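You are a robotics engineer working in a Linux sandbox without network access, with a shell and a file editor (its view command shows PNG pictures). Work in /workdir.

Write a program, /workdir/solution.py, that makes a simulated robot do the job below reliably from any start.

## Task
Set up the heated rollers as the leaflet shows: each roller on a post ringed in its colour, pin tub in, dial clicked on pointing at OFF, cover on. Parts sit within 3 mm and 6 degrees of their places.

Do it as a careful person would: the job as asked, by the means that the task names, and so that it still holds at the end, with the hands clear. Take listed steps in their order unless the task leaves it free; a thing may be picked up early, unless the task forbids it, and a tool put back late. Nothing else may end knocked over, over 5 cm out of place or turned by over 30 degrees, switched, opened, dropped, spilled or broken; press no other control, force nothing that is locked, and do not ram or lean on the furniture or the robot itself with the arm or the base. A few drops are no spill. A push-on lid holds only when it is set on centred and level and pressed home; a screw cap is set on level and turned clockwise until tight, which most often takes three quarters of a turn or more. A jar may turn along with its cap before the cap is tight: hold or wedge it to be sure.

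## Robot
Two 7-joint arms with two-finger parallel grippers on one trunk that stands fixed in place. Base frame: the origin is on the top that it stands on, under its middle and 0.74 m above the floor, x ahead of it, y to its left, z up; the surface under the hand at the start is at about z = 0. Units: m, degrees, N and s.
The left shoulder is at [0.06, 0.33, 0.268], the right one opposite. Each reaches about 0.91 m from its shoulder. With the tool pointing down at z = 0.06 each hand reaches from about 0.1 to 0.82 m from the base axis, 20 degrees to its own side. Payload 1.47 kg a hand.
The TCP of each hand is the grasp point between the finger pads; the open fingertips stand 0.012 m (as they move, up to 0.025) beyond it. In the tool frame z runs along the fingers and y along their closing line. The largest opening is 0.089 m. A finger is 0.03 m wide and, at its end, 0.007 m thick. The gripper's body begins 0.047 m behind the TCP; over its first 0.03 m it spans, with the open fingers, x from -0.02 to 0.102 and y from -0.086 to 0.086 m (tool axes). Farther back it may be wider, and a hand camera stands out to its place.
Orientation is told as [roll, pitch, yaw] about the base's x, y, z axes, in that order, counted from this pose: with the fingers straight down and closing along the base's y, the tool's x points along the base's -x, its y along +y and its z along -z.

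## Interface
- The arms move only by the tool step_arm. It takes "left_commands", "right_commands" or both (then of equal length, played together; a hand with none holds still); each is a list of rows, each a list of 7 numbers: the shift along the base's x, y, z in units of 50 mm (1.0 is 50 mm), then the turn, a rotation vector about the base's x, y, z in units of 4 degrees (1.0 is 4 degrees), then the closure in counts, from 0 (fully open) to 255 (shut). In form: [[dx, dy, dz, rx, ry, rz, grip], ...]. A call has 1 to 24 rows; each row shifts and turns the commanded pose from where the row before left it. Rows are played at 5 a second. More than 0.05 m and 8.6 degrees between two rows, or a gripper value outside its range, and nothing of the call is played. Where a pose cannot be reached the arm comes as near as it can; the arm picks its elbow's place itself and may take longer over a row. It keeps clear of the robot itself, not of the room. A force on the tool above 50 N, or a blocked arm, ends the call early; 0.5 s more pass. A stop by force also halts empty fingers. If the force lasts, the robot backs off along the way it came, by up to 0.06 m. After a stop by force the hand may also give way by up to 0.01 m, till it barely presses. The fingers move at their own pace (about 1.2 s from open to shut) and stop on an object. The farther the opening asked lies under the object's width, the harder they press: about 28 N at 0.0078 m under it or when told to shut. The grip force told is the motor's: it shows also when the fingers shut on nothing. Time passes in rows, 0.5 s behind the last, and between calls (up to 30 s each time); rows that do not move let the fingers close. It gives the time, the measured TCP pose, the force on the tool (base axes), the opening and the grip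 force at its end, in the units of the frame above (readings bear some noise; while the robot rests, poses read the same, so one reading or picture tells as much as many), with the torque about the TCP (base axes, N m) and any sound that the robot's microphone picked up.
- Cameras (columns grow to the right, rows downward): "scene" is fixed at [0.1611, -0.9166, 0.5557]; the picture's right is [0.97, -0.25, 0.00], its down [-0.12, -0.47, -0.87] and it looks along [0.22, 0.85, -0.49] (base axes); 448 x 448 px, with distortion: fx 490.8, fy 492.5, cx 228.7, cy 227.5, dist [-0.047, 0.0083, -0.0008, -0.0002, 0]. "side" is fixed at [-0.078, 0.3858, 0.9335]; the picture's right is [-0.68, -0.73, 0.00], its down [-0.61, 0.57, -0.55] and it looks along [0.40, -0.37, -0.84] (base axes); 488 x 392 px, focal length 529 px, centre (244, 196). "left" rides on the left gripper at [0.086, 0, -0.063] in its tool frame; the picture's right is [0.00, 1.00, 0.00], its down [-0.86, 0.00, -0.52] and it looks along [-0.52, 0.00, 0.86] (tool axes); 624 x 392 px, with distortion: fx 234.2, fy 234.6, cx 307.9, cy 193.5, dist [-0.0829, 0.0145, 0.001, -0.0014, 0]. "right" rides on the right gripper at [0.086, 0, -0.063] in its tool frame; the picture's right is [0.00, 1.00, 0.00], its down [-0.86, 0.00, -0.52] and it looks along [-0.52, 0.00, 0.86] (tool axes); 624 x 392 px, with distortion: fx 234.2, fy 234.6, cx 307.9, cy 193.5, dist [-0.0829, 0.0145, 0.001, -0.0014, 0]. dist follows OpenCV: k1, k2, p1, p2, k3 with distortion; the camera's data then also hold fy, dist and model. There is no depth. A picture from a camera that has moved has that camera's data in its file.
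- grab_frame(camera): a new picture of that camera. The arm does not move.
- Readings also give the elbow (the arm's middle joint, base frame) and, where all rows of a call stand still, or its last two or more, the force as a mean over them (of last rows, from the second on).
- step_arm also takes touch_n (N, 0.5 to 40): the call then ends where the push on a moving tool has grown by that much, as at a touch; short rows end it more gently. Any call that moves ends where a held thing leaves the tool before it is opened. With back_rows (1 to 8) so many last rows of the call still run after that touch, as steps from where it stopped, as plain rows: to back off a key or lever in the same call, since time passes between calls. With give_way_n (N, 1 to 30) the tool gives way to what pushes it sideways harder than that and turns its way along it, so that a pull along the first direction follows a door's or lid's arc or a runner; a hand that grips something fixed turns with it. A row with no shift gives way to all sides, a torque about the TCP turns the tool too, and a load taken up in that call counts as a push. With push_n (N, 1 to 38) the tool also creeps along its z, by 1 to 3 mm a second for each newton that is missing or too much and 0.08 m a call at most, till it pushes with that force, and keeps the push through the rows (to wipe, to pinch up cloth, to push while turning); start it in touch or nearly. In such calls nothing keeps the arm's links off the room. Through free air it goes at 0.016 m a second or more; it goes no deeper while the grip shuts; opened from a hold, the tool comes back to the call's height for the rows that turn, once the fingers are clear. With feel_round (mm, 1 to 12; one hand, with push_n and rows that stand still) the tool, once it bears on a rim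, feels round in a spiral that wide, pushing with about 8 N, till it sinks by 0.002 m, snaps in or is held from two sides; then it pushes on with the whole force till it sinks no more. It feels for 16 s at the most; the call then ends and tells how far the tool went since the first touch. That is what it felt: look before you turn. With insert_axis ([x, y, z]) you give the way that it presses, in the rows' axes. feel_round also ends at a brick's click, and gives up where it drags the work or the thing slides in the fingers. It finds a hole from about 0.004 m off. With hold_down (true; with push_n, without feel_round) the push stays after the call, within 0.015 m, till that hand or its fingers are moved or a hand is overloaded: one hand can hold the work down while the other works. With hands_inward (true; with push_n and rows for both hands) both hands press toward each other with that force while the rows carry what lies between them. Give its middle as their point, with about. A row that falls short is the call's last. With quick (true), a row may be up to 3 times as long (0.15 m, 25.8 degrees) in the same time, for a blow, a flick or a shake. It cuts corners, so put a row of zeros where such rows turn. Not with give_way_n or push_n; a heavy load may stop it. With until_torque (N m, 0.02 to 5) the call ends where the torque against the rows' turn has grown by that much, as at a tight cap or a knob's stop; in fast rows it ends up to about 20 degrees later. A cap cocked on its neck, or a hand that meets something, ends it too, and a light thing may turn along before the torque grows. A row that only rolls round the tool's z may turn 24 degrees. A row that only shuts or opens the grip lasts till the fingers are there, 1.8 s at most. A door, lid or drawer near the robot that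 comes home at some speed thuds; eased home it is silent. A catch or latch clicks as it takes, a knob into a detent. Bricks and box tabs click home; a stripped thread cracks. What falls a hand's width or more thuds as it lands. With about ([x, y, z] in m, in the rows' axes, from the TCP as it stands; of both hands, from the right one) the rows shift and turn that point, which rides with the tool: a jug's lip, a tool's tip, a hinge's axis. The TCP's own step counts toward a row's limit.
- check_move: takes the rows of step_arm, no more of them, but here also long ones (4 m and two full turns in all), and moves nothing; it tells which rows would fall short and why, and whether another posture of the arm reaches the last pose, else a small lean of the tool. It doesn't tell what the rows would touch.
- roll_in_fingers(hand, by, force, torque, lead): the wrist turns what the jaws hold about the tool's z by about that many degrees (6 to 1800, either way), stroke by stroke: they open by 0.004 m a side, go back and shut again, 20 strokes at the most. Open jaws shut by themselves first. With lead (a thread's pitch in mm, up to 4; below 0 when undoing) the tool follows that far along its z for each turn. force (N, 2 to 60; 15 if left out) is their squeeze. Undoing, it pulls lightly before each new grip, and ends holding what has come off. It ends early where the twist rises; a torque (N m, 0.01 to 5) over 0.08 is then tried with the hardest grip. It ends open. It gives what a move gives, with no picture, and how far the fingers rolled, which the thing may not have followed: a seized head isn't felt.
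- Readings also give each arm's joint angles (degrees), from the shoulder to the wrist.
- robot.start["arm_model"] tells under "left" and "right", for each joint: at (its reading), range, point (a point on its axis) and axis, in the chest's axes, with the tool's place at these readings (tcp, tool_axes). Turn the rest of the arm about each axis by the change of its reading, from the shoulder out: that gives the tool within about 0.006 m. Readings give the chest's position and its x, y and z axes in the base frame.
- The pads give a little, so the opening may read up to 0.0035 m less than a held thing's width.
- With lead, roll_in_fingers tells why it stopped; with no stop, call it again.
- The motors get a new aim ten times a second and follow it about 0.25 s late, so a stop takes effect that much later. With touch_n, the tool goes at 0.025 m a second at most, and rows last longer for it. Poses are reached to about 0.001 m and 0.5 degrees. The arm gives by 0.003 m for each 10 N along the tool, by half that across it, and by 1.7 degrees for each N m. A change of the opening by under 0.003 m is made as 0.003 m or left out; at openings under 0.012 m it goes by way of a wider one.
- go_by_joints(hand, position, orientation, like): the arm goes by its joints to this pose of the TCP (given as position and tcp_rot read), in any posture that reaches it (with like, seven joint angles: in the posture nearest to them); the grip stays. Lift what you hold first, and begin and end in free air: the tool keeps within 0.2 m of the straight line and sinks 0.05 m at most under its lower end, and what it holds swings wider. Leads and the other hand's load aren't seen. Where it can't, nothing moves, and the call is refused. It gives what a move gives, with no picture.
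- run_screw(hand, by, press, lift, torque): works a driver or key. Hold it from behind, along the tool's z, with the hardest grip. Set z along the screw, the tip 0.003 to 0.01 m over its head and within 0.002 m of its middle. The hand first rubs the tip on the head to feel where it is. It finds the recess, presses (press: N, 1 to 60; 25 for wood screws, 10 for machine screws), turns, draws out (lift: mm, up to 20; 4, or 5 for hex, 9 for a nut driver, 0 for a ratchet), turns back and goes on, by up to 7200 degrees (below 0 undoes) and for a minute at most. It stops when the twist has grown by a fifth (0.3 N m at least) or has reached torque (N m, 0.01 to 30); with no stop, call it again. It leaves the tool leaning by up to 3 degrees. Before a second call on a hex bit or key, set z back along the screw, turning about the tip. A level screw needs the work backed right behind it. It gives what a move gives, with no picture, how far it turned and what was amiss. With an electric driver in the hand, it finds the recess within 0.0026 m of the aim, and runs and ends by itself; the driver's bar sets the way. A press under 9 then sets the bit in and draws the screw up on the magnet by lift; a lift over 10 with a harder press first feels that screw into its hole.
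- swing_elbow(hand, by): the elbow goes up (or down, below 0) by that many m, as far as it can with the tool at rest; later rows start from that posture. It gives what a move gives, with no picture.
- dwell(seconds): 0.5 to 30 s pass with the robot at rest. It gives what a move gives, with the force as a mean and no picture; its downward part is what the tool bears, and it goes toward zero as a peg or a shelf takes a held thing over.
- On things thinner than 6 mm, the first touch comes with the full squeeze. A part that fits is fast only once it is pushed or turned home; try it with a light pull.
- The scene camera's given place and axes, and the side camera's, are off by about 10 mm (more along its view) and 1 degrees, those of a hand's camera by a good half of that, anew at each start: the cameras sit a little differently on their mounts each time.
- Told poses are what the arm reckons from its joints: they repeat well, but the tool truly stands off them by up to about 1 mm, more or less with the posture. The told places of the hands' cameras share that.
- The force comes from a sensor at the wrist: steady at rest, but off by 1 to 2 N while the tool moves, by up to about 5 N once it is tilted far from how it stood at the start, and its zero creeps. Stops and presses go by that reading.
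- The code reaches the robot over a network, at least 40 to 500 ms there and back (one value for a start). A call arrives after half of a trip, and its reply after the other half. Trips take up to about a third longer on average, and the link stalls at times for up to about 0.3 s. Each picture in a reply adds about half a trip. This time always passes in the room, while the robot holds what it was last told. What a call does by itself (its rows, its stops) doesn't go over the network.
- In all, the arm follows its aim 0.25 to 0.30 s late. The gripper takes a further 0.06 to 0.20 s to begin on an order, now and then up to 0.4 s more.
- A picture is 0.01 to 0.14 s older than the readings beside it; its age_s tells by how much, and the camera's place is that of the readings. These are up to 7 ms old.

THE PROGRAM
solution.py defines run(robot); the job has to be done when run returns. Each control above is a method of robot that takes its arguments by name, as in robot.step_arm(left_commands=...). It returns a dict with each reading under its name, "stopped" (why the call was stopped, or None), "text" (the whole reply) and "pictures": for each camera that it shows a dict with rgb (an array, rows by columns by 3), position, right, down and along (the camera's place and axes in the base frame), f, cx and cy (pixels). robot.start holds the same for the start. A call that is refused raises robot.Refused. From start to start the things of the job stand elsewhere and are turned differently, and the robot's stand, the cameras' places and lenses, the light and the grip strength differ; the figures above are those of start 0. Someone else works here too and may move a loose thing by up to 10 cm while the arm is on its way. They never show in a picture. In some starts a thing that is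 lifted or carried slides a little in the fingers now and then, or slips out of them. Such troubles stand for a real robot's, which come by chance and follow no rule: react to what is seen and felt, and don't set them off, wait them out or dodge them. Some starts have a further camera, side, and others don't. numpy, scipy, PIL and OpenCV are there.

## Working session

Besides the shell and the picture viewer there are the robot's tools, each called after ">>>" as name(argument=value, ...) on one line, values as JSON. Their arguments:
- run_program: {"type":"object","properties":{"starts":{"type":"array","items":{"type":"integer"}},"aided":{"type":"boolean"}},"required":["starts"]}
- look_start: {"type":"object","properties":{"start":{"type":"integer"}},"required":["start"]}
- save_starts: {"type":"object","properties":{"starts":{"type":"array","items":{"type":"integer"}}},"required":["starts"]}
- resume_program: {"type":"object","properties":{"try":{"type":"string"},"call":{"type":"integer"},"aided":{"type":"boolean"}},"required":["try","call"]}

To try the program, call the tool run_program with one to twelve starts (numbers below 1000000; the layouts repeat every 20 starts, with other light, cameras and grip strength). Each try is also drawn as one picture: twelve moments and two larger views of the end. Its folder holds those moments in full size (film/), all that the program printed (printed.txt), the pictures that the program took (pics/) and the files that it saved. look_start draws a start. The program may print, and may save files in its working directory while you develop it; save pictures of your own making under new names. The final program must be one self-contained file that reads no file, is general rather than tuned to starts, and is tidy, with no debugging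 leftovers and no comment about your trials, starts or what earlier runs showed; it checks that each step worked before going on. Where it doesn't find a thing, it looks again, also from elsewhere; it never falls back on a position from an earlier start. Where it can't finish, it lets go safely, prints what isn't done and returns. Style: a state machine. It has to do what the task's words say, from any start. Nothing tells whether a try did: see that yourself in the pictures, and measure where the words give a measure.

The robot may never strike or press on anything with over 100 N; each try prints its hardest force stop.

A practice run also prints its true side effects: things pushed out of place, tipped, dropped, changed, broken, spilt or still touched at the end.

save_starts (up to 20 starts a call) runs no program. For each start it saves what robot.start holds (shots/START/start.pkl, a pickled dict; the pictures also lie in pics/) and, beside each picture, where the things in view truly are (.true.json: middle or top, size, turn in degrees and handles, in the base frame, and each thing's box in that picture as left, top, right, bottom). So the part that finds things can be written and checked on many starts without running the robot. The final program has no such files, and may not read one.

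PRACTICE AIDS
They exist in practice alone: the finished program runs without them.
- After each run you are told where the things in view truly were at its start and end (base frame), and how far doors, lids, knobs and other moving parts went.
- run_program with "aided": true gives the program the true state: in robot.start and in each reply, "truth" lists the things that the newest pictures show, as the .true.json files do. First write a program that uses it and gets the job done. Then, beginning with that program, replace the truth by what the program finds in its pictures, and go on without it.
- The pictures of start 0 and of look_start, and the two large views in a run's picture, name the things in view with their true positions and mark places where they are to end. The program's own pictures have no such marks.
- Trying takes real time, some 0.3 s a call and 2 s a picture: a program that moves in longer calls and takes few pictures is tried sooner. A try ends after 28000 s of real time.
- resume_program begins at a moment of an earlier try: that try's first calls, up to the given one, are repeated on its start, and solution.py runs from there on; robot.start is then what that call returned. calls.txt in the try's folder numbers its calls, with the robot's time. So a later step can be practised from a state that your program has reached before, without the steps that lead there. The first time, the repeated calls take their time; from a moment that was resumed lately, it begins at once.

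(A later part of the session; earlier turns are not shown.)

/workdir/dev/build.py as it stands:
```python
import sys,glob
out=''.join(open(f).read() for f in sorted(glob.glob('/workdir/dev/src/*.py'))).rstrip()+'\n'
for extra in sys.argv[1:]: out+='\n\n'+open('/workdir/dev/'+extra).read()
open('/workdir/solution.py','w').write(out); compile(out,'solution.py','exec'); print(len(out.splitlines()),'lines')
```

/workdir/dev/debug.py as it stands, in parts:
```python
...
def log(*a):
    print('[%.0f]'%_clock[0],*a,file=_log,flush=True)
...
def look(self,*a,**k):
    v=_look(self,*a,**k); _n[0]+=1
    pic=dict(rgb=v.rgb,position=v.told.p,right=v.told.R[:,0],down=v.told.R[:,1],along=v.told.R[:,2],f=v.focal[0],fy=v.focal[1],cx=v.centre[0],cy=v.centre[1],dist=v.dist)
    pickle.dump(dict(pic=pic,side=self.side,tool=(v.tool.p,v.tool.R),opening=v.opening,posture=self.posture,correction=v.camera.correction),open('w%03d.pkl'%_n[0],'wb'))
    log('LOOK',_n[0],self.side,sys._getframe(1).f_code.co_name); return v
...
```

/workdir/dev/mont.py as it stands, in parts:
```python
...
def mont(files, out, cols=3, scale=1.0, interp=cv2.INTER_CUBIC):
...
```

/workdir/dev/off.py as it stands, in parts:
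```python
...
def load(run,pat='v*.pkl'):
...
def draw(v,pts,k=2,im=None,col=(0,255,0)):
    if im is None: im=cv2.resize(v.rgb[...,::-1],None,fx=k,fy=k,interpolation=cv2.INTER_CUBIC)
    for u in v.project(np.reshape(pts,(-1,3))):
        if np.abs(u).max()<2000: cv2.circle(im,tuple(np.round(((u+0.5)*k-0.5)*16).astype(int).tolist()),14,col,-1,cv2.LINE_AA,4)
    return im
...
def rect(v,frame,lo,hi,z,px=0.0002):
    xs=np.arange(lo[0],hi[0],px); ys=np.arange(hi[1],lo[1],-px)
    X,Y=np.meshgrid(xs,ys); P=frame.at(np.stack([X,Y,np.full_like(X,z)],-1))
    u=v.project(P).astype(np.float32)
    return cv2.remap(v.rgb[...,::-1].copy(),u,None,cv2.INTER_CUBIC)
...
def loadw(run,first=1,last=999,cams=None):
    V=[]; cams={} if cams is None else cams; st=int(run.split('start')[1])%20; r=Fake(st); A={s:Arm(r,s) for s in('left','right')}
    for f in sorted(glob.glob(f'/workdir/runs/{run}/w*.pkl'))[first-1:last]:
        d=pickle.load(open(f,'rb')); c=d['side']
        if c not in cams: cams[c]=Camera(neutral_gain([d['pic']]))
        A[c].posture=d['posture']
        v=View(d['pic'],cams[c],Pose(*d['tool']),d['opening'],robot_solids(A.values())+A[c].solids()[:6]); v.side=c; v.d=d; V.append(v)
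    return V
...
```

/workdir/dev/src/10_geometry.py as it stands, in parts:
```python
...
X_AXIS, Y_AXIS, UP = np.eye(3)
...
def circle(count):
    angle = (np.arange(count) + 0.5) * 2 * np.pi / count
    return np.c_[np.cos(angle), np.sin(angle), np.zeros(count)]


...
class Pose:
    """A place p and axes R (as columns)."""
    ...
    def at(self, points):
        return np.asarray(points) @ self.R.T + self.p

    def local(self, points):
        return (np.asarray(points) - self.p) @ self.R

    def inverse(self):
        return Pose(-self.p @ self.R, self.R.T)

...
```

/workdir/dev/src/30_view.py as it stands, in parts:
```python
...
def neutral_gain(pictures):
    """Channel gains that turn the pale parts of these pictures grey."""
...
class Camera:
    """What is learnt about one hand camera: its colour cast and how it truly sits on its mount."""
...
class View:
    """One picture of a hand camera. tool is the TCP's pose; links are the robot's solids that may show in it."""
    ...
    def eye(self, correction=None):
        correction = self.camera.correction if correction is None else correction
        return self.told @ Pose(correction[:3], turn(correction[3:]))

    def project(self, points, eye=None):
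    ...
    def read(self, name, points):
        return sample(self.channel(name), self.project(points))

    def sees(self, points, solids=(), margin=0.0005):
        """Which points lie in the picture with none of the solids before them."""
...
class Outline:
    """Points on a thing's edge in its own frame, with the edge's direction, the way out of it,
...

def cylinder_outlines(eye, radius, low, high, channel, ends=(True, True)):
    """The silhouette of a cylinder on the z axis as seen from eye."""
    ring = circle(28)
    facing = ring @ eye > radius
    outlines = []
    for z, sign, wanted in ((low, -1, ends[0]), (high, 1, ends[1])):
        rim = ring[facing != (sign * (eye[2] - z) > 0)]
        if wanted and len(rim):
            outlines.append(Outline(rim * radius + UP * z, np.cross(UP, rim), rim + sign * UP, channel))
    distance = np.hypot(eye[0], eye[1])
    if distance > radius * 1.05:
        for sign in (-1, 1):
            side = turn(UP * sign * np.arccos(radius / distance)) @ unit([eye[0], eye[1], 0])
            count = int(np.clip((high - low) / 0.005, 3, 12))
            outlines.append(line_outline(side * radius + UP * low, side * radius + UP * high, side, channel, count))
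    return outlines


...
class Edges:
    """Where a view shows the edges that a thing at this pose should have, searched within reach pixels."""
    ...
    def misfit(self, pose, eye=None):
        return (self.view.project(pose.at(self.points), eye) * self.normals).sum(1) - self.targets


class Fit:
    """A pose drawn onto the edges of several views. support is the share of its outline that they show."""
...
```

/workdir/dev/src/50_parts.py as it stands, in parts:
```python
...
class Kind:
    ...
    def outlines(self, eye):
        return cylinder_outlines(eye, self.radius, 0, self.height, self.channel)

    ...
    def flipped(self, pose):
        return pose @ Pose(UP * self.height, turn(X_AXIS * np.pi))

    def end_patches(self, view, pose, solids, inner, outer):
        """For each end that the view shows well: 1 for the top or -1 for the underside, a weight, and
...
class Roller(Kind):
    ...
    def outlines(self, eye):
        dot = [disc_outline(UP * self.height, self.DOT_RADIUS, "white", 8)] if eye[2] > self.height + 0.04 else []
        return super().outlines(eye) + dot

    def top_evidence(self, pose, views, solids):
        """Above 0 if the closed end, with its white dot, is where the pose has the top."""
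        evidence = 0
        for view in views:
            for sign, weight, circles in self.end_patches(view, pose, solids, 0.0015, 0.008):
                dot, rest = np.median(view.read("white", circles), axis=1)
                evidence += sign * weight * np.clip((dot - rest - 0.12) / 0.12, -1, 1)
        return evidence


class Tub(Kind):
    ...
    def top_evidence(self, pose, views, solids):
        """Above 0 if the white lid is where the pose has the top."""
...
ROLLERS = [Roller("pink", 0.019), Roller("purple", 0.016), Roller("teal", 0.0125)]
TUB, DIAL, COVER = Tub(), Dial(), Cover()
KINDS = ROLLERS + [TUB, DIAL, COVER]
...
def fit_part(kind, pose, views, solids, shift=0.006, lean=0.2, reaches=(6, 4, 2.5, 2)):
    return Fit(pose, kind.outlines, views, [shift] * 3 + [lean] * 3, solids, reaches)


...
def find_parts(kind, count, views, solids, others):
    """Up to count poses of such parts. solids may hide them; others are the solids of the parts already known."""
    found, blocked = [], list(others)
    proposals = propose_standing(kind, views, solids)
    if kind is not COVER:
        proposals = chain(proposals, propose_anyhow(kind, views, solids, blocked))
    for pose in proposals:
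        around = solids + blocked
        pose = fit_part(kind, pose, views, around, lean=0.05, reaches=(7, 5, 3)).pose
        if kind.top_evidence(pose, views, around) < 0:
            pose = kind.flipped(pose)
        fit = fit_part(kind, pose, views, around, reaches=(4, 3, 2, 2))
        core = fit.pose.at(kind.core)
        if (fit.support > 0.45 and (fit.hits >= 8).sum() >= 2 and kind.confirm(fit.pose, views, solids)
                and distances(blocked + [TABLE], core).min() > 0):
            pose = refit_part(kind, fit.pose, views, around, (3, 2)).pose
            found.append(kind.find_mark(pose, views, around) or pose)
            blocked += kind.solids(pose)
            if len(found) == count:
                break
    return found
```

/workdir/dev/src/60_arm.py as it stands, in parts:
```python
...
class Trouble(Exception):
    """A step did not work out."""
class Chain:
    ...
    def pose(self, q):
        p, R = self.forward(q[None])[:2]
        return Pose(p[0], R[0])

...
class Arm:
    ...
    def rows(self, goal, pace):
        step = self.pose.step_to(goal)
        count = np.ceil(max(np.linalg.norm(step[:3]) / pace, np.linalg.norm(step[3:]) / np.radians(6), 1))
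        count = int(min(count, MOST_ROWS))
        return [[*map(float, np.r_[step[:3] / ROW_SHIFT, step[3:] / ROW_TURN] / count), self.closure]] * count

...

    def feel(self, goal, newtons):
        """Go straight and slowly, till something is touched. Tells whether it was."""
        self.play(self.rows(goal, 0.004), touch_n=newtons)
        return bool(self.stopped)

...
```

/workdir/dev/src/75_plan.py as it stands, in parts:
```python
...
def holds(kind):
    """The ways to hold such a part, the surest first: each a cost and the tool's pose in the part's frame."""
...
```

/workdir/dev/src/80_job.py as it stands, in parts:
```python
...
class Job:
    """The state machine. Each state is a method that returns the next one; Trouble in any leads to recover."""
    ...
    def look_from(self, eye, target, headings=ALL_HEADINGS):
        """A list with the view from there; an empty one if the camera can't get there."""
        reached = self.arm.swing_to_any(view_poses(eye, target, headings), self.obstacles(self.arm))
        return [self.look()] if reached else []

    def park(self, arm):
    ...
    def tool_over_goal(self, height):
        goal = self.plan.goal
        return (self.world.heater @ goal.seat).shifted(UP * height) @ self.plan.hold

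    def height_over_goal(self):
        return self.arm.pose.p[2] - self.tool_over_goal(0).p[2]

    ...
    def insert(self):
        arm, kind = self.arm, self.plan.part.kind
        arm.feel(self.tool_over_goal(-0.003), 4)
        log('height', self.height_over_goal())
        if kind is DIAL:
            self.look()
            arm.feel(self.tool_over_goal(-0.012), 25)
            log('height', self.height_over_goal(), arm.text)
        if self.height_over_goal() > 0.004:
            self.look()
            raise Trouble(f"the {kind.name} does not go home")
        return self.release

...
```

>>> run_program(starts=[17], aided=true)

```text
start 17: the program ran to its end; ended at 174 s after 101 calls; force stops 0; side effects: roller pink1 is still touched; picture: runs/007_start17/film.png
truly, at the start (base frame, m): roller heater middle [0.285, 0.018, 0.051], turned -96.0 degrees; pink hair roller middle [0.422, 0.45, 0.042], turned -90.0 degrees; pink hair roller middle [0.315, 0.316, 0.042], turned 2.0 degrees; pink hair roller middle [0.258, 0.45, 0.042], turned -90.0 degrees; purple hair roller middle [0.422, 0.384, 0.042], turned -90.0 degrees; purple hair roller middle [0.402, 0.229, 0.042], turned 85.0 degrees; purple hair roller middle [0.258, 0.384, 0.042], turned -90.0 degrees; purple hair roller middle [0.227, 0.298, 0.042], turned 35.0 degrees; teal hair roller middle [0.444, 0.322, 0.042], turned -61.0 degrees; teal hair roller middle [0.366, 0.438, 0.042], turned 129.0 degrees; teal hair roller middle [0.34, 0.252, 0.042], turned -90.0 degrees; teal hair roller middle [0.311, 0.388, 0.042], turned -60.0 degrees; pin tub middle [0.245, -0.231, 0.033], turned -90.0 degrees; roller cover middle [0.399, -0.301, 0.065], turned -90.0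 degrees; heat dial middle [0.248, -0.382, 0.017], turned 154.0 degrees; roller set leaflet middle [0.589, 0.068, 0.133], turned -87.0 degrees
truly, at the end (base frame, m): roller heater middle [0.285, 0.018, 0.051], turned -96.0 degrees; pink hair roller middle [0.346, 0.054, 0.132], turned -96.0 degrees; pink hair roller middle [0.315, 0.316, 0.042], turned 2.0 degrees; pink hair roller middle [0.353, 0.123, 0.084], turned -154.0 degrees; purple hair roller middle [0.422, 0.384, 0.042], turned -90.0 degrees; purple hair roller middle [0.402, 0.229, 0.042], turned 85.0 degrees; purple hair roller middle [0.258, 0.384, 0.042], turned -90.0 degrees; purple hair roller middle [0.227, 0.298, 0.042], turned 34.0 degrees; teal hair roller middle [0.444, 0.322, 0.042], turned -61.0 degrees; teal hair roller middle [0.366, 0.438, 0.042], turned 129.0 degrees; teal hair roller middle [0.34, 0.252, 0.042], turned -90.0 degrees; teal hair roller middle [0.311, 0.388, 0.042], turned -60.0 degrees; pin tub middle [0.245, -0.231, 0.033], turned -90.0 degrees; roller cover middle [0.399, -0.301, 0.065], turned -90.0 degrees; heat dial middle [0.248, -0.382, 0.017], turned 154.0 degrees; roller set leaflet middle [0.589, 0.068, 0.133], turned -87.0 degrees
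insert: the pink roller does not go home
not done
```

```bash
cd /workdir/runs/007_start17; sed -n '/FOUND/,$p' log.txt | cut -c1-220; grep -E "heater \[|seated" log.txt | head -30 | cut -c1-150
```

```text
[79] FOUND [('pink', [0.314, 0.317, 0.076], 180, np.False_), ('pink', [0.421, 0.451, 0.008], 0, np.True_), ('pink', [0.257, 0.45, 0.008], 0, np.True_), ('purp', [0.226, 0.298, 0.008], 0, np.True_), ('purp', [0.258, 0.384
[79] STATE choose
[79] PLAN pink roller [0.2572 0.4503 0.008 ] tilt 0 left phi 15 cost 1.8 seat
[79] STATE approach
[111]   step l 1  [0.4118, 0.1909, 0.3217] [2.1, 11.1, 120.3] F [0.2, 0.1, 0.1] w 0.0476   
[115]   go_b l 0  [0.2608, 0.4488, 0.2248] [0.1, 15.1, -19.1] F [0.4, -0.2, -0.1] w 0.0476 [-23, -39, 2, 150, -9, 80, 142]  {'like_off': 1.7}
[117]   step l 4  [0.2603, 0.4491, 0.1282] [0.1, 15.2, -19.1] F [-0.2, -0.2, 0.2] w 0.0476   
[118] LOOK 19 left look
[118] refit sup 1.00 [60] [ 1.044   0.5601 -0.0227] [ 0.0027 -0.0115  0.7218]
[118] STATE grasp
[119]   step l 1  [0.2618, 0.4504, 0.1274] [-0.2, 14.7, -18.7] F [0.0, 0.1, 0.3] w 0.0476   
[122]   step l 13 {'touch_n': 4} [0.2622, 0.4484, 0.0787] [0.1, 15.2, -18.7] F [0.1, 0.1, 0.2] w 0.0476   
[124]   step l 1  [0.2619, 0.4484, 0.0787] [0.1, 15.2, -18.7] F [0.0, 0.1, 0.4] w 0.0377   
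[125]   step l 5  [0.262, 0.4483, 0.1284] [0.1, 15.1, -18.7] F [-0.1, 0.1, -0.7] w 0.0377   
[127]   step l 4  [0.2615, 0.4486, 0.2262] [0.1, 15.1, -18.7] F [0.4, 0.2, -0.2] w 0.0377   
[127] STATE carry
[130]   go_b l 0  [0.3516, 0.1205, 0.2251] [-0.1, 15.3, -81.1] F [-0.4, 0.2, -0.4] w 0.0377 [41, -12, 0, 128, -10, 75, 144]  {'like_off': 0.2}
[130] STATE align
[132]   step l 2  [0.3518, 0.1201, 0.1995] [0.5, 15.2, -80.9] F [-0.2, 0.0, -0.1] w 0.0377   
[133] LOOK 20 left look
[133] hold sup 0.50 [44] [0.7526 0.0426 0.4332] [-0.0595  0.0135 -0.0167]
[133] heater sup 0.88 [267] [ 1.0536 -0.4492  0.0507] [-0.0028  0.0066  0.0319]
[134]   step l 2  [0.3526, 0.1193, 0.1812] [0.0, 15.0, -81.0] F [-0.4, -0.7, 0.3] w 0.0377   
[135] LOOK 21 left look
[135] hold sup 0.49 [45] [ 0.1377 -0.1545  0.2838] [ 0.0101 -0.1958 -0.0023]
[135] heater sup 0.88 [260] [-0.1295 -0.1878  0.0844] [-0.0003 -0.0047 -0.0433]
[136]   step l 1  [0.3529, 0.1184, 0.1787] [-0.2, 15.4, -81.1] F [-0.5, -0.2, -0.3] w 0.0377   
[136] STATE insert
[140]   step l 16 {'touch_n': 4} [0.353, 0.1181, 0.1231] [-0.3, 15.5, -81.1] F [-0.3, 0.3, 0.9] w 0.0377  stopped in row 16 (left hand): the force on the tool changed by as much as was asked; the commanded pose now lies 
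[140] height 0.001826788643437785
[140] STATE release
[141]   step l 1  [0.353, 0.1181, 0.1231] [-0.3, 15.5, -81.1] F [-0.1, -0.1, 0.1] w 0.0479   
[143]   step l 5  [0.3525, 0.1183, 0.1727] [-0.3, 15.4, -81.1] F [-0.2, -0.2, 0.0] w 0.0479   
[144]   step l 1  [0.3527, 0.118, 0.1815] [-0.2, 15.4, -81.1] F [-0.3, -0.2, 0.2] w 0.0479   
[145] LOOK 22 left look
[145] seated? pink roller sup 0.70 [60] True [-0.8379  2.6649 -0.5021] [  -0.3622    3.9171 -157.8344]
[145] STATE choose
[145] PLAN pink roller [0.4212 0.4512 0.008 ] tilt 0 left phi 0 cost 0.8 seat
[145] STATE approach
[151]   go_b l 0  [0.4212, 0.4516, 0.2251] [0.0, 0.0, 135.7] F [-0.1, -0.2, 0.2] w 0.0479 [-16, -17, -2, 135, -1, 62, -62]  {'like_off': 2.2}
[153]   step l 4  [0.421, 0.4504, 0.1278] [0.1, -0.1, 135.7] F [0.0, 0.1, 0.2] w 0.0479   
[154] LOOK 23 left look
[154] refit sup 0.97 [60] [ 0.5923 -0.4665  0.0246] [ 0.0102 -0.0124 -0.1245]
[154] STATE grasp
[155]   step l 1  [0.4217, 0.4511, 0.1276] [0.0, -0.1, 135.2] F [-0.2, -0.1, 0.2] w 0.0479   
[158]   step l 13 {'touch_n': 4} [0.4218, 0.4506, 0.0775] [0.2, 0.4, 135.2] F [-0.5, 0.0, 0.5] w 0.0479   
[160]   step l 1  [0.4223, 0.4509, 0.0775] [0.2, 0.4, 135.2] F [-0.6, 0.0, 0.7] w 0.0377   
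[162]   step l 5  [0.4221, 0.4509, 0.1278] [0.2, 0.4, 135.2] F [-0.2, 0.2, -0.3] w 0.0377   
[163]   step l 4  [0.4212, 0.4506, 0.2243] [0.2, 0.4, 135.2] F [-0.1, 0.0, -0.4] w 0.0377   
[163] STATE carry
[166]   go_b l 0  [0.3461, 0.0543, 0.2245] [0.3, 0.6, 128.9] F [-0.3, 0.2, -0.2] w 0.0377 [45, -14, -1, 132, 0, 61, -7]  {'like_off': 0.8}
[166] STATE align
[167]   step l 2  [0.3456, 0.0549, 0.1976] [0.3, 0.2, 129.0] F [-0.3, -0.5, -0.1] w 0.0377   
[168] LOOK 24 left look
[168] hold sup 0.64 [39] [-0.5084 -0.2161 -0.0172] [0.069  0.0408 0.0008]
[168] heater sup 0.97 [231] [-0.3233  0.3693  0.0254] [-0.0028 -0.0109 -0.0133]
[169]   step l 2  [0.3447, 0.0539, 0.1793] [0.3, 0.2, 129.0] F [0.1, -0.4, -0.2] w 0.0377   
[170] LOOK 25 left look
[170] hold sup 0.70 [43] [-0.0522 -0.1264  0.2908] [0.0471 0.2684 0.0015]
[170] heater sup 0.97 [229] [0.0013 0.0263 0.0585] [ 0.0014 -0.0124  0.009 ]
[171]   step l 1  [0.3463, 0.054, 0.1775] [0.3, 0.2, 129.0] F [-0.1, -0.3, -0.3] w 0.0377   
[171] STATE insert
[173]   step l 16 {'touch_n': 4} [0.3457, 0.0542, 0.1675] [0.3, 0.2, 129.0] F [-0.4, 0.2, -0.1] w 0.0377  stopped in row 5 (left hand): the force on the tool changed by as much as was asked; the commanded pose now lies o
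[173] height 0.04749709789456648
[174] LOOK 26 left look
[174] TROUBLE the pink roller does not go home
[174] STATE recover
[174] STATE give_up
[19] heater [ 0.2838  0.0175 -0.0001] [-0.1138 -0.9935] 0.9666153055983564 [ 0.0053  0.0034 -0.0044  0.0004  0.0043 -0.0009]
[19] seated? pink roller sup 0.29 [60 30 39 60 60] False [-2.0311 -2.7881 -0.7105] [ -2.4058   1.0609 -34.5754]
[19] seated? pink roller sup 0.29 [60 60 60 36 60] False [-2.1233 -2.4152 -1.4573] [ -2.0631   0.7831 -28.5656]
[19] seated? pink roller sup 0.33 [35 48 47 48 53] False [-2.2965 -2.7538 -0.5264] [  -0.6761    2.1593 -132.2241]
[19] seated? purple roller sup 0.14 [47 30 47 47 44] False [ 0.242  -2.1225 -1.7958] [ -0.3378  -0.7181 142.4531]
[19] seated? purple roller sup 0.18 [47 43 48 48 47] False [ 0.0731 -2.1598 -0.452 ] [-1.5208  0.1529  1.4925]
[19] seated? purple roller sup 0.31 [60 55 49 54 58] False [ 1.0709 -2.5899 -2.1059] [-2.1725 -0.4594 36.8777]
[19] seated? purple roller sup 0.25 [48 49 47 47 48] False [ 0.1791 -2.2292 -0.8793] [-2.9548  0.0477 11.1674]
[19] seated? teal roller sup 0.33 [60 60 60 60 20] False [ 1.2983 -3.501   0.2103] [-1.7462 -0.854  65.1068]
[19] seated? teal roller sup 0.35 [60 60 60 60 60] False [ 1.8911 -3.2361  0.693 ] [ -1.8249  -1.9986 108.191 ]
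[19] seated? teal roller sup 0.28 [60 60 60 60 60] False [ 3.3266  0.5139 -0.4712] [-2.8592 -2.2338 88.9954]
[19] seated? teal roller sup 0.37 [53 56 57 55 52] False [ 2.7825 -1.4802 -3.7056] [ -0.69    -2.6597 163.8861]
[61] heater [ 0.2847  0.0187 -0.    ] [-0.1016 -0.9948] 0.9713554987212276 [-0.0023 -0.0006 -0.0003  0.0011 -0.0064  0.0007]
[61] seated? pink roller sup 0.36 [60 30 42 60 60 10 12 16  0 60 40 38 39 60] False [-2.3372 -3.4325 -0.5294] [ -2.1627   1.3792 -53.4487]
[61] seated? pink roller sup 0.21 [47 46 46 36 47 18 18 45 35 36 46 46 47 36] False [-1.8901 -2.1996 -4.5977] [-1.766  -0.0534 15.0314]
[61] seated? pink roller sup 0.19 [54 47 47 48 53 47 46 47 48 48 47 48 36 48] False [-3.0597 -0.7018 -1.7161] [  -1.3471    3.2867 -123.7903]
[61] seated? purple roller sup 0.26 [60 42 60 60 55  9  8  0  3 60 60 40 60 60] False [-0.1669 -3.4529 -1.9153] [-1.7066  0.1965 -1.5728]
[61] seated? purple roller sup 0.18 [47 43 48 48 47  6 10  4 38 48 48 47 47 49] False [ 0.7763 -2.7595 -1.2146] [-2.7008 -0.1192 16.6501]
[61] seated? purple roller sup 0.22 [47 48 49 49 48 15 28 41 46 49 49 48 48 48] False [ 2.2099 -0.076  -2.8823] [ -1.8902  -2.6299 120.1598]
[61] seated? purple roller sup 0.18 [49 49 46 47 48 45 22 47 45 47 46 50 48 47] False [ 0.8652  1.2226 -4.3067] [ -1.5787  -3.0453 136.765 ]
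[61] seated? teal roller sup 0.22 [60 60 60 60 18  0  0  0 23 40 60 60 60 60] False [ 0.2766 -3.223  -0.729 ] [-2.3214 -0.2878 25.7209]
[61] seated? teal roller sup 0.33 [60 60 60 60 60 12  0  0 60 60 60 60 60 54] False [ 2.3864 -2.792  -0.7565] [-2.4747 -1.8249 84.3963]
[61] seated? teal roller sup 0.26 [47 47 55 47 46 11  0  4 47 47 56 48 47 47] False [ 2.0618  1.912  -2.0259] [-2.1676 -0.5398 39.5493]
[61] seated? teal roller sup 0.25 [46 56 46 46 46 26  0 46 46 46 46 51 46 46] False [ 1.8868 -1.1393 -4.0154] [ -0.9114  -3.3867 161.4351]
[145] seated? pink roller sup 0.70 [60] True [-0.8379  2.6649 -0.5021] [  -0.3622    3.9171 -157.8344]
```

```bash
cd /workdir/dev; cat mont.py; cat > sh.py <<'E'
from off import *
run=sys.argv[1]; ims=[]
for n in sys.argv[2:]:
    d=pickle.load(open(f'/workdir/runs/{run}/w{int(n):03d}.pkl','rb')); im=d['pic']['rgb'][...,::-1].copy(); cv2.putText(im,n,(5,20),0,0.6,(0,255,0),2); ims.append(im)
while len(ims)%2: ims.append(ims[0]*0)
cv2.imwrite('/workdir/view/a.png',np.vstack([np.hstack(ims[i:i+2]) for i in range(0,len(ims),2)]))
E
python sh.py 007_start17 19 21 23 24 25 26
```

```text
import sys, cv2, numpy as np
def mont(files, out, cols=3, scale=1.0, interp=cv2.INTER_CUBIC):
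    ims=[cv2.imread(f) if isinstance(f,str) else f for f in files]
    ims=[cv2.resize(i,None,fx=scale,fy=scale,interpolation=interp if scale>=1 else cv2.INTER_AREA) for i in ims if i is not None]
    h=max(i.shape[0] for i in ims); w=max(i.shape[1] for i in ims)
    rows=(len(ims)+cols-1)//cols
    M=np.zeros((rows*h,cols*w,3),np.uint8)
    for k,i in enumerate(ims):
        r,c=divmod(k,cols); M[r*h:r*h+i.shape[0],c*w:c*w+i.shape[1]]=i
    cv2.imwrite(out,M)
if __name__=='__main__':
    mont(sys.argv[4:],sys.argv[1],int(sys.argv[2]),float(sys.argv[3]))
```

View /workdir/view/a.png

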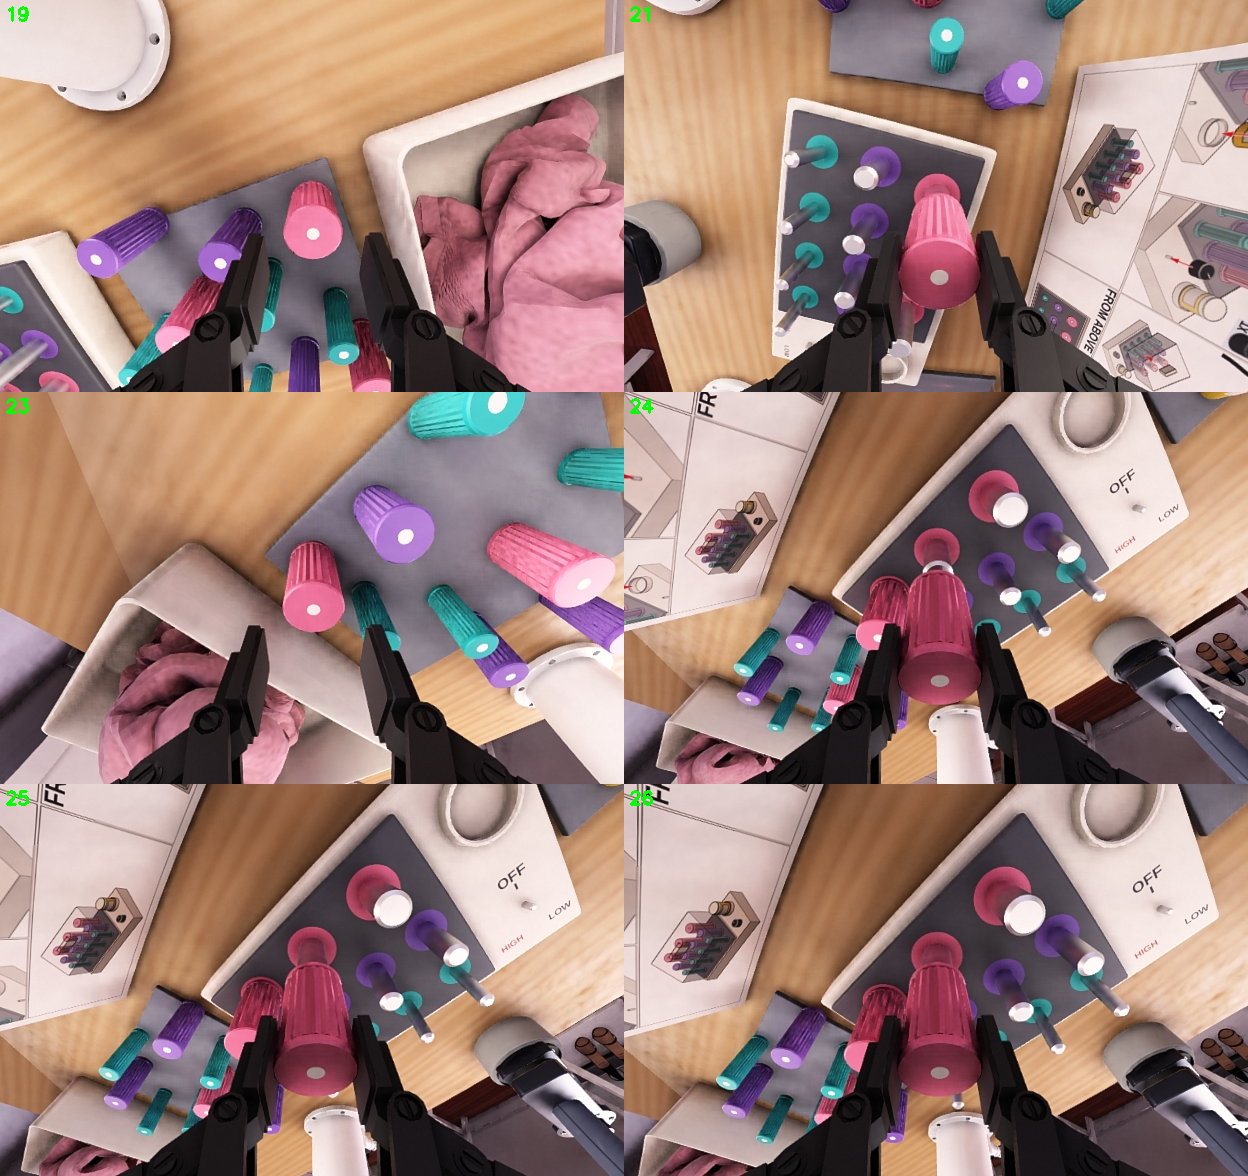

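```bash
cd /workdir/dev; cat >> off.py <<'E'
def loadn(run,n):
    d=pickle.load(open(f'/workdir/runs/{run}/w{int(n):03d}.pkl','rb')); first=[pickle.load(open(f,'rb')) for f in sorted(glob.glob(f'/workdir/runs/{run}/w*.pkl'))[:14]]
    cam=Camera(neutral_gain([[x for x in first if x['side']==d['side']][0]['pic']])); cam.correction=d['correction']; cam.calibrated=True
    v=View(d['pic'],cam,Pose(*d['tool']),d['opening']); v.side=d['side']; v.d=d; return v
def show_edges(v,pose,outlines,solids=(),reach=3,k=4,pad=15,gain=1.0):
    O=outlines(pose.local(v.eye().p)); pts=pose.at(np.concatenate([o.points for o in O])); e=Edges(v,pose,O,reach,solids)
    im=cv2.resize(np.clip(v.rgb[...,::-1]*gain,0,255).astype(np.uint8),None,fx=k,fy=k,interpolation=cv2.INTER_CUBIC)
    seen=v.sees(pts,solids); draw(v,pts[~seen],k,im,(255,0,0)); draw(v,pts[seen],k,im,(0,255,255))
    m=e.misfit(pose); u=v.project(pose.at(e.points))
    for a,b in zip(u,u-m[:,None]*e.normals): cv2.circle(im,tuple(np.round(((b+0.5)*k-0.5)*16).astype(int).tolist()),28,(0,255,0),-1,cv2.LINE_AA,4)
    u=v.project(pts); lo=np.maximum(0,(u.min(0)-pad)*k).astype(int); hi=((u.max(0)+pad)*k).astype(int)
    return im[lo[1]:hi[1],lo[0]:hi[0]]
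E
cat > t15.py <<'E'
from off import *
ims=[]
k=ROLLERS[0]
for n,i in((21,2),(24,0),(25,0)):
    v=loadn('007_start17',n); hold=holds(k)[i][1]; pose=v.tool@hold.inverse()
    f=Fit(pose,k.outlines,[v],[6e-4,2e-4,4e-4,0.003,0.008,0.003],pivot=hold@Pose(UP*0.012)); print(f.support)
    ims.append(show_edges(v,f.pose,k.outlines))
mont(ims,'/workdir/view/a.png',3)
V=loadw('007_start17',1,18)
for v in V: v.camera.correction=[x for x in V if x.side==v.side][-1].d['correction']; v.camera.calibrated=True
p=Pose((0.3145,0.3165,0.008))
for v in V:
    for sign,w,c in k.end_patches(v,p,[],0.0015,0.008): print(sign,round(w,2),np.median(v.read('white',c),axis=1),np.median(v.read('hsv',c),axis=1)[:,1:].ravel())
E
python t15.py
```

```text
0.38095238095238093
0.75
0.6136363636363636
1 0.32 [0.9204 0.7366] [0.1013 1.0245 0.1828 0.9061]
1 0.31 [0.9208 0.7439] [0.0904 1.0126 0.1799 0.9145]
1 0.44 [0.9206 0.795 ] [0.1311 1.0584 0.1317 0.9179]
1 0.3 [0.9197 0.7496] [0.1033 1.0257 0.1767 0.9149]
1 0.41 [0.9224 0.653 ] [0.0934 0.9967 0.2968 0.9245]
1 0.44 [0.9305 0.7039] [0.0981 1.0307 0.2365 0.9284]
1 0.3 [0.9245 0.8046] [0.0886 1.0146 0.1318 0.9258]
1 0.46 [0.9176 0.7306] [0.0569 0.9805 0.1915 0.9051]
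1 0.52 [0.9285 0.6486] [0.0902 1.0157 0.2954 0.9208]
1 0.54 [0.9218 0.5812] [0.0903 1.0079 0.3704 0.9171]
1 0.5 [0.9281 0.6137] [0.0771 1.0027 0.3354 0.9202]
1 0.48 [0.93   0.5881] [0.0783 1.0087 0.3588 0.913 ]
```

View /workdir/view/a.png

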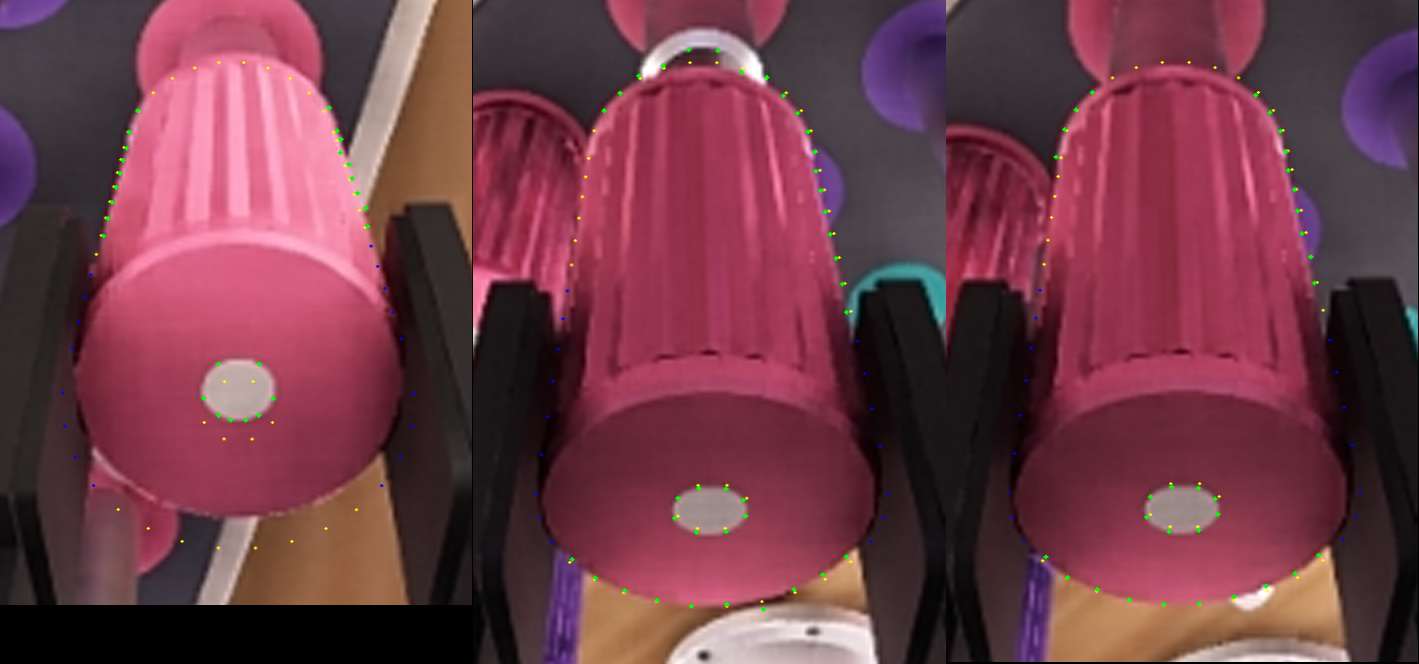

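```bash
cd /workdir/dev; cat > t15.py <<'E'
from off import *
k=ROLLERS[0]
v=loadn('007_start17',24); hold=holds(k)[0][1]; pose=v.tool@hold.inverse()
f=Fit(pose,k.outlines,[v],[6e-4,2e-4,4e-4,0.003,0.008,0.003],pivot=hold@Pose(UP*0.012))
def g(im): return np.uint8(255*(im/255)**0.55)
im=g(rect(v,f.pose,(-0.025,-0.025),(0.025,0.025),0.068,0.00008))
c=im.shape[0]//2
for r in(0.004,0.017,0.018,0.019): cv2.ellipse(im,(c,c),(int(r/0.00008),)*2,0,30,60,(0,255,0),1); cv2.ellipse(im,(c,c),(int(r/0.00008),)*2,0,170,190,(0,255,0),1); cv2.ellipse(im,(c,c),(int(r/0.00008),)*2,0,-10,10,(0,255,0),1); cv2.ellipse(im,(c,c),(int(r/0.00008),)*2,0,80,100,(0,255,0),1)
v=loadn('007_start17',23)
mont([im,g(cv2.resize(v.rgb[80:250,270:450,::-1],None,fx=4,fy=4,interpolation=cv2.INTER_CUBIC))],'/workdir/view/a.png',2)
E
python t15.py
```

```text
(no output)
```

View /workdir/view/a.png

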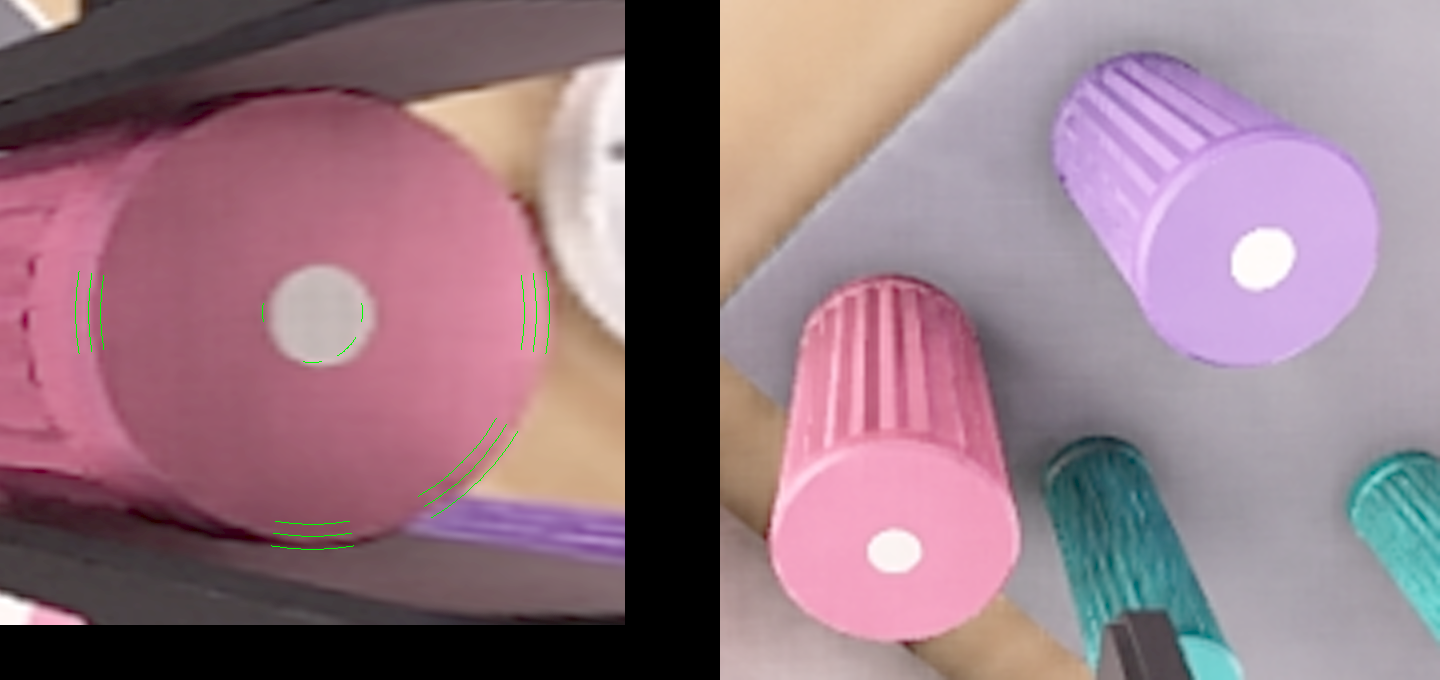

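```bash
cd /workdir/dev; python - <<'E'
p='src/30_view.py'; s=open(p).read()
s=s.replace('''def cylinder_outlines(eye, radius, low, high, channel, ends=(True, True)):
    """The silhouette of a cylinder on the z axis as seen from eye."""
    ring = circle(28)
    facing = ring @ eye > radius
    outlines = []
    for z, sign, wanted in ((low, -1, ends[0]), (high, 1, ends[1])):
        rim = ring[facing != (sign * (eye[2] - z) > 0)]
        if wanted and len(rim):
            outlines.append(Outline(rim * radius + UP * z, np.cross(UP, rim), rim + sign * UP, channel))
    distance = np.hypot(eye[0], eye[1])
''','''def cylinder_outlines(eye, radius, low, high, channel, ends=(True, True), bevel=0.001):
    """The silhouette of a cylinder on the z axis as seen from eye."""
    ring = circle(28)
    facing, distance = ring @ eye > radius, np.hypot(eye[0], eye[1])
    outlines = []
    for z, sign, wanted in ((low, -1, ends[0]), (high, 1, ends[1])):
        rim = ring[facing != (sign * (eye[2] - z) > 0)]
        if wanted and len(rim):
            from_side = np.abs(rim @ eye - radius)[:, None] > abs(eye[2] - z)
            points = rim * radius + UP * z - bevel * np.where(from_side, rim, sign * UP)
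            outlines.append(Outline(points, np.cross(UP, rim), rim + sign * UP, channel))
''')
open(p,'w').write(s)
p='src/50_parts.py'; s=open(p).read()
s=s.replace('''        if kind.top_evidence(pose, views, around) < 0:
            pose = kind.flipped(pose)
        fit = fit_part(kind, pose, views, around, reaches=(4, 3, 2, 2))
''','''        fit = max((fit_part(kind, way, views, around, reaches=(4, 3, 2, 2)) for way in (pose, kind.flipped(pose))),
                  key=lambda fit: kind.top_evidence(fit.pose, views, around))
''')
s=s.replace("np.clip((dot - rest - 0.12) / 0.12, -1, 1)","np.clip((dot - rest - 0.08) / 0.08, -1, 1)")
open(p,'w').write(s)
p='src/60_arm.py'; s=open(p).read()
s=s.replace('''    def feel(self, goal, newtons):''','''    def feel(self, goal, newtons, pace=0.004):''').replace("self.rows(goal, 0.004), touch_n","self.rows(goal, pace), touch_n")
open(p,'w').write(s)
p='src/80_job.py'; s=open(p).read()
s=s.replace('''        arm.feel(self.tool_over_goal(-0.003), 4)
        log('height', self.height_over_goal())
''','''        if not arm.feel(self.tool_over_goal(max(0.001, kind.mouth - 0.010)), 12, 0.0015):
            arm.feel(self.tool_over_goal(-0.002), 8, 0.003)
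        log('height', self.height_over_goal())
''')
s=s.replace("arm.feel(self.tool_over_goal(-0.012), 25)","arm.feel(self.tool_over_goal(-0.012), 25, 0.001)")
s=s.replace('''            self.look()
            raise Trouble(f"the {kind.name} does not go home")''','''            self.look()
            log('NOT HOME')''')
open(p,'w').write(s)
E
cat > order.py <<'E'
_choose=Job.choose
def choose(self):
    global KINDS
    old=KINDS; KINDS=[TUB,DIAL]+ROLLERS+[COVER]
    try: return _choose(self)
    finally: KINDS=old
Job.choose=choose
E
python build.py debug.py order.py
```

```text
1839 lines
```

>>> run_program(starts=[17,16,13], aided=true)

```text
start 17: the program ran to its end; ended at 112 s after 60 calls; force stops 0; side effects: none; picture: runs/008_start17/film.png
truly, at the start (base frame, m): roller heater middle [0.285, 0.018, 0.051], turned -96.0 degrees; pink hair roller middle [0.422, 0.45, 0.042], turned -90.0 degrees; pink hair roller middle [0.315, 0.316, 0.042], turned 2.0 degrees; pink hair roller middle [0.258, 0.45, 0.042], turned -90.0 degrees; purple hair roller middle [0.422, 0.384, 0.042], turned -90.0 degrees; purple hair roller middle [0.402, 0.229, 0.042], turned 85.0 degrees; purple hair roller middle [0.258, 0.384, 0.042], turned -90.0 degrees; purple hair roller middle [0.227, 0.298, 0.042], turned 35.0 degrees; teal hair roller middle [0.444, 0.322, 0.042], turned -61.0 degrees; teal hair roller middle [0.366, 0.438, 0.042], turned 129.0 degrees; teal hair roller middle [0.34, 0.252, 0.042], turned -90.0 degrees; teal hair roller middle [0.311, 0.388, 0.042], turned -60.0 degrees; pin tub middle [0.245, -0.231, 0.033], turned -90.0 degrees; roller cover middle [0.399, -0.301, 0.065], turned -90.0 degrees; heat dial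 middle [0.248, -0.382, 0.017], turned 154.0 degrees; roller set leaflet middle [0.589, 0.068, 0.133], turned -87.0 degrees
truly, at the end (base frame, m): roller heater middle [0.285, 0.018, 0.051], turned -96.0 degrees; pink hair roller middle [0.422, 0.45, 0.042], turned -90.0 degrees; pink hair roller middle [0.315, 0.316, 0.042], turned 2.0 degrees; pink hair roller middle [0.258, 0.45, 0.042], turned -90.0 degrees; purple hair roller middle [0.422, 0.384, 0.042], turned -90.0 degrees; purple hair roller middle [0.402, 0.229, 0.042], turned 85.0 degrees; purple hair roller middle [0.258, 0.384, 0.042], turned -90.0 degrees; purple hair roller middle [0.227, 0.298, 0.042], turned 35.0 degrees; teal hair roller middle [0.444, 0.322, 0.042], turned -61.0 degrees; teal hair roller middle [0.366, 0.438, 0.042], turned 129.0 degrees; teal hair roller middle [0.34, 0.252, 0.042], turned -90.0 degrees; teal hair roller middle [0.311, 0.388, 0.042], turned -60.0 degrees; pin tub middle [0.245, -0.231, 0.033], turned -90.0 degrees; roller cover middle [0.399, -0.301, 0.065], turned -90.0 degrees; heat dial middle [0.248, -0.382, 0.017], turned 154.0 degrees; blue scarf middle [0.369, -0.528, 0.027], its own corners [[0.435, -0.459, 0.004], [0.279, -0.467, 0.004], [0.283, -0.576, 0.004], [0.466, -0.604, 0.006]], 28% lying open
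approach: there is no way to the pin tub
not done

start 16: the program ran to its end; ended at 127 s after 59 calls; force stops 0; side effects: none; picture: runs/008_start16/film.png
truly, at the start (base frame, m): roller heater middle [0.296, 0.022, 0.051], turned -83.0 degrees; pink hair roller middle [0.339, 0.456, 0.042], turned 99.0 degrees; pink hair roller middle [0.29, 0.318, 0.042], turned -90.0 degrees; pink hair roller middle [0.208, 0.45, 0.042], turned -90.0 degrees; purple hair roller middle [0.389, 0.375, 0.042], turned 97.0 degrees; purple hair roller middle [0.372, 0.252, 0.042], turned -90.0 degrees; purple hair roller middle [0.208, 0.384, 0.042], turned -90.0 degrees; purple hair roller middle [0.048, 0.244, 0.034], turned 50.0 degrees; teal hair roller middle [0.372, 0.318, 0.042], turned -90.0 degrees; teal hair roller middle [0.264, 0.449, 0.042], turned 55.0 degrees; teal hair roller middle [0.309, 0.233, 0.042], turned 149.0 degrees; teal hair roller middle [0.275, 0.399, 0.042], turned 16.0 degrees; pin tub middle [0.195, -0.231, 0.033], turned -90.0 degrees; roller cover middle [0.349, -0.301, 0.065], turned -90.0 degrees; heat dial middle [0.172, -0.404, 0.017], turned 149.0 degrees; lid board middle [0.307, -0.301, 0.004], turned -90.0 degrees
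truly, at the end (base frame, m): roller heater middle [0.296, 0.022, 0.051], turned -83.0 degrees; pink hair roller middle [0.339, 0.456, 0.042], turned 99.0 degrees; pink hair roller middle [0.29, 0.318, 0.042], turned -90.0 degrees; pink hair roller middle [0.208, 0.45, 0.042], turned -90.0 degrees; purple hair roller middle [0.389, 0.375, 0.042], turned 97.0 degrees; purple hair roller middle [0.372, 0.252, 0.042], turned -90.0 degrees; purple hair roller middle [0.208, 0.384, 0.042], turned -90.0 degrees; purple hair roller middle [0.048, 0.244, 0.034], turned 50.0 degrees; teal hair roller middle [0.372, 0.318, 0.042], turned -90.0 degrees; teal hair roller middle [0.264, 0.449, 0.042], turned 55.0 degrees; teal hair roller middle [0.309, 0.233, 0.042], turned 149.0 degrees; teal hair roller middle [0.275, 0.399, 0.042], turned 16.0 degrees; pin tub middle [0.195, -0.231, 0.033], turned -90.0 degrees; roller cover middle [0.349, -0.301, 0.065], turned -90.0 degrees; heat dial middle [0.172, -0.404, 0.017], turned 149.0 degrees; pink t-shirt middle [0.338, 0.631, 0.048], its own corners (two of the hem, then the upper outer ends) [[0.329, 0.725, 0.008], [0.357, 0.621, 0.006], [0.209, 0.712, 0.016], [0.397, 0.7, 0.005]], the middle of its top edge [0.305, 0.521, 0.008], 12% lying open
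approach: there is no way to the pin tub
not done

start 13: the program ran to its end; ended at 119 s after 60 calls; force stops 0; side effects: none; picture: runs/008_start13/film.png
truly, at the start (base frame, m): roller heater middle [0.282, -0.067, 0.051], turned 3.0 degrees; pink hair roller middle [0.392, 0.363, 0.042], turned 148.0 degrees; pink hair roller middle [0.34, 0.218, 0.042], turned -90.0 degrees; pink hair roller middle [0.238, 0.365, 0.042], turned -143.0 degrees; purple hair roller middle [0.407, 0.282, 0.042], turned 95.0 degrees; purple hair roller middle [0.451, 0.161, 0.042], turned 108.0 degrees; purple hair roller middle [0.258, 0.284, 0.042], turned -90.0 degrees; purple hair roller middle [0.151, 0.143, 0.034], turned -30.0 degrees; teal hair roller middle [0.498, 0.227, 0.012], turned 93.0 degrees; teal hair roller middle [0.315, 0.369, 0.042], turned -122.0 degrees; teal hair roller middle [0.375, 0.169, 0.042], turned -91.0 degrees; teal hair roller middle [0.317, 0.288, 0.042], turned -91.0 degrees; pin tub middle [0.236, -0.363, 0.033], turned 171.0 degrees; roller cover middle [0.399, -0.401, 0.065], turned -90.0 degrees; heat dial middle [0.272, -0.456, 0.017], turned -8.0 degrees; roller set leaflet middle [0.613, -0.084, 0.133], turned -91.0 degrees
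truly, at the end (base frame, m): roller heater middle [0.282, -0.067, 0.051], turned 3.0 degrees; pink hair roller middle [0.392, 0.363, 0.042], turned 148.0 degrees; pink hair roller middle [0.34, 0.218, 0.042], turned -90.0 degrees; pink hair roller middle [0.238, 0.365, 0.042], turned -143.0 degrees; purple hair roller middle [0.407, 0.282, 0.042], turned 95.0 degrees; purple hair roller middle [0.451, 0.161, 0.042], turned 108.0 degrees; purple hair roller middle [0.258, 0.284, 0.042], turned -90.0 degrees; purple hair roller middle [0.151, 0.143, 0.034], turned -30.0 degrees; teal hair roller middle [0.498, 0.227, 0.012], turned 93.0 degrees; teal hair roller middle [0.315, 0.369, 0.042], turned -122.0 degrees; teal hair roller middle [0.375, 0.169, 0.042], turned -91.0 degrees; teal hair roller middle [0.317, 0.288, 0.042], turned -91.0 degrees; pin tub middle [0.236, -0.363, 0.033], turned 171.0 degrees; roller cover middle [0.399, -0.401, 0.065], turned -90.0 degrees; heat dial middle [0.272, -0.456, 0.017], turned -8.0 degrees; pink t-shirt middle [0.388, 0.531, 0.048], its own corners (two of the hem, then the upper outer ends) [[0.38, 0.625, 0.008], [0.407, 0.521, 0.006], [0.259, 0.611, 0.016], [0.448, 0.6, 0.005]], the middle of its top edge [0.356, 0.42, 0.008], 12% lying open
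approach: there is no way to the pin tub
not done
```

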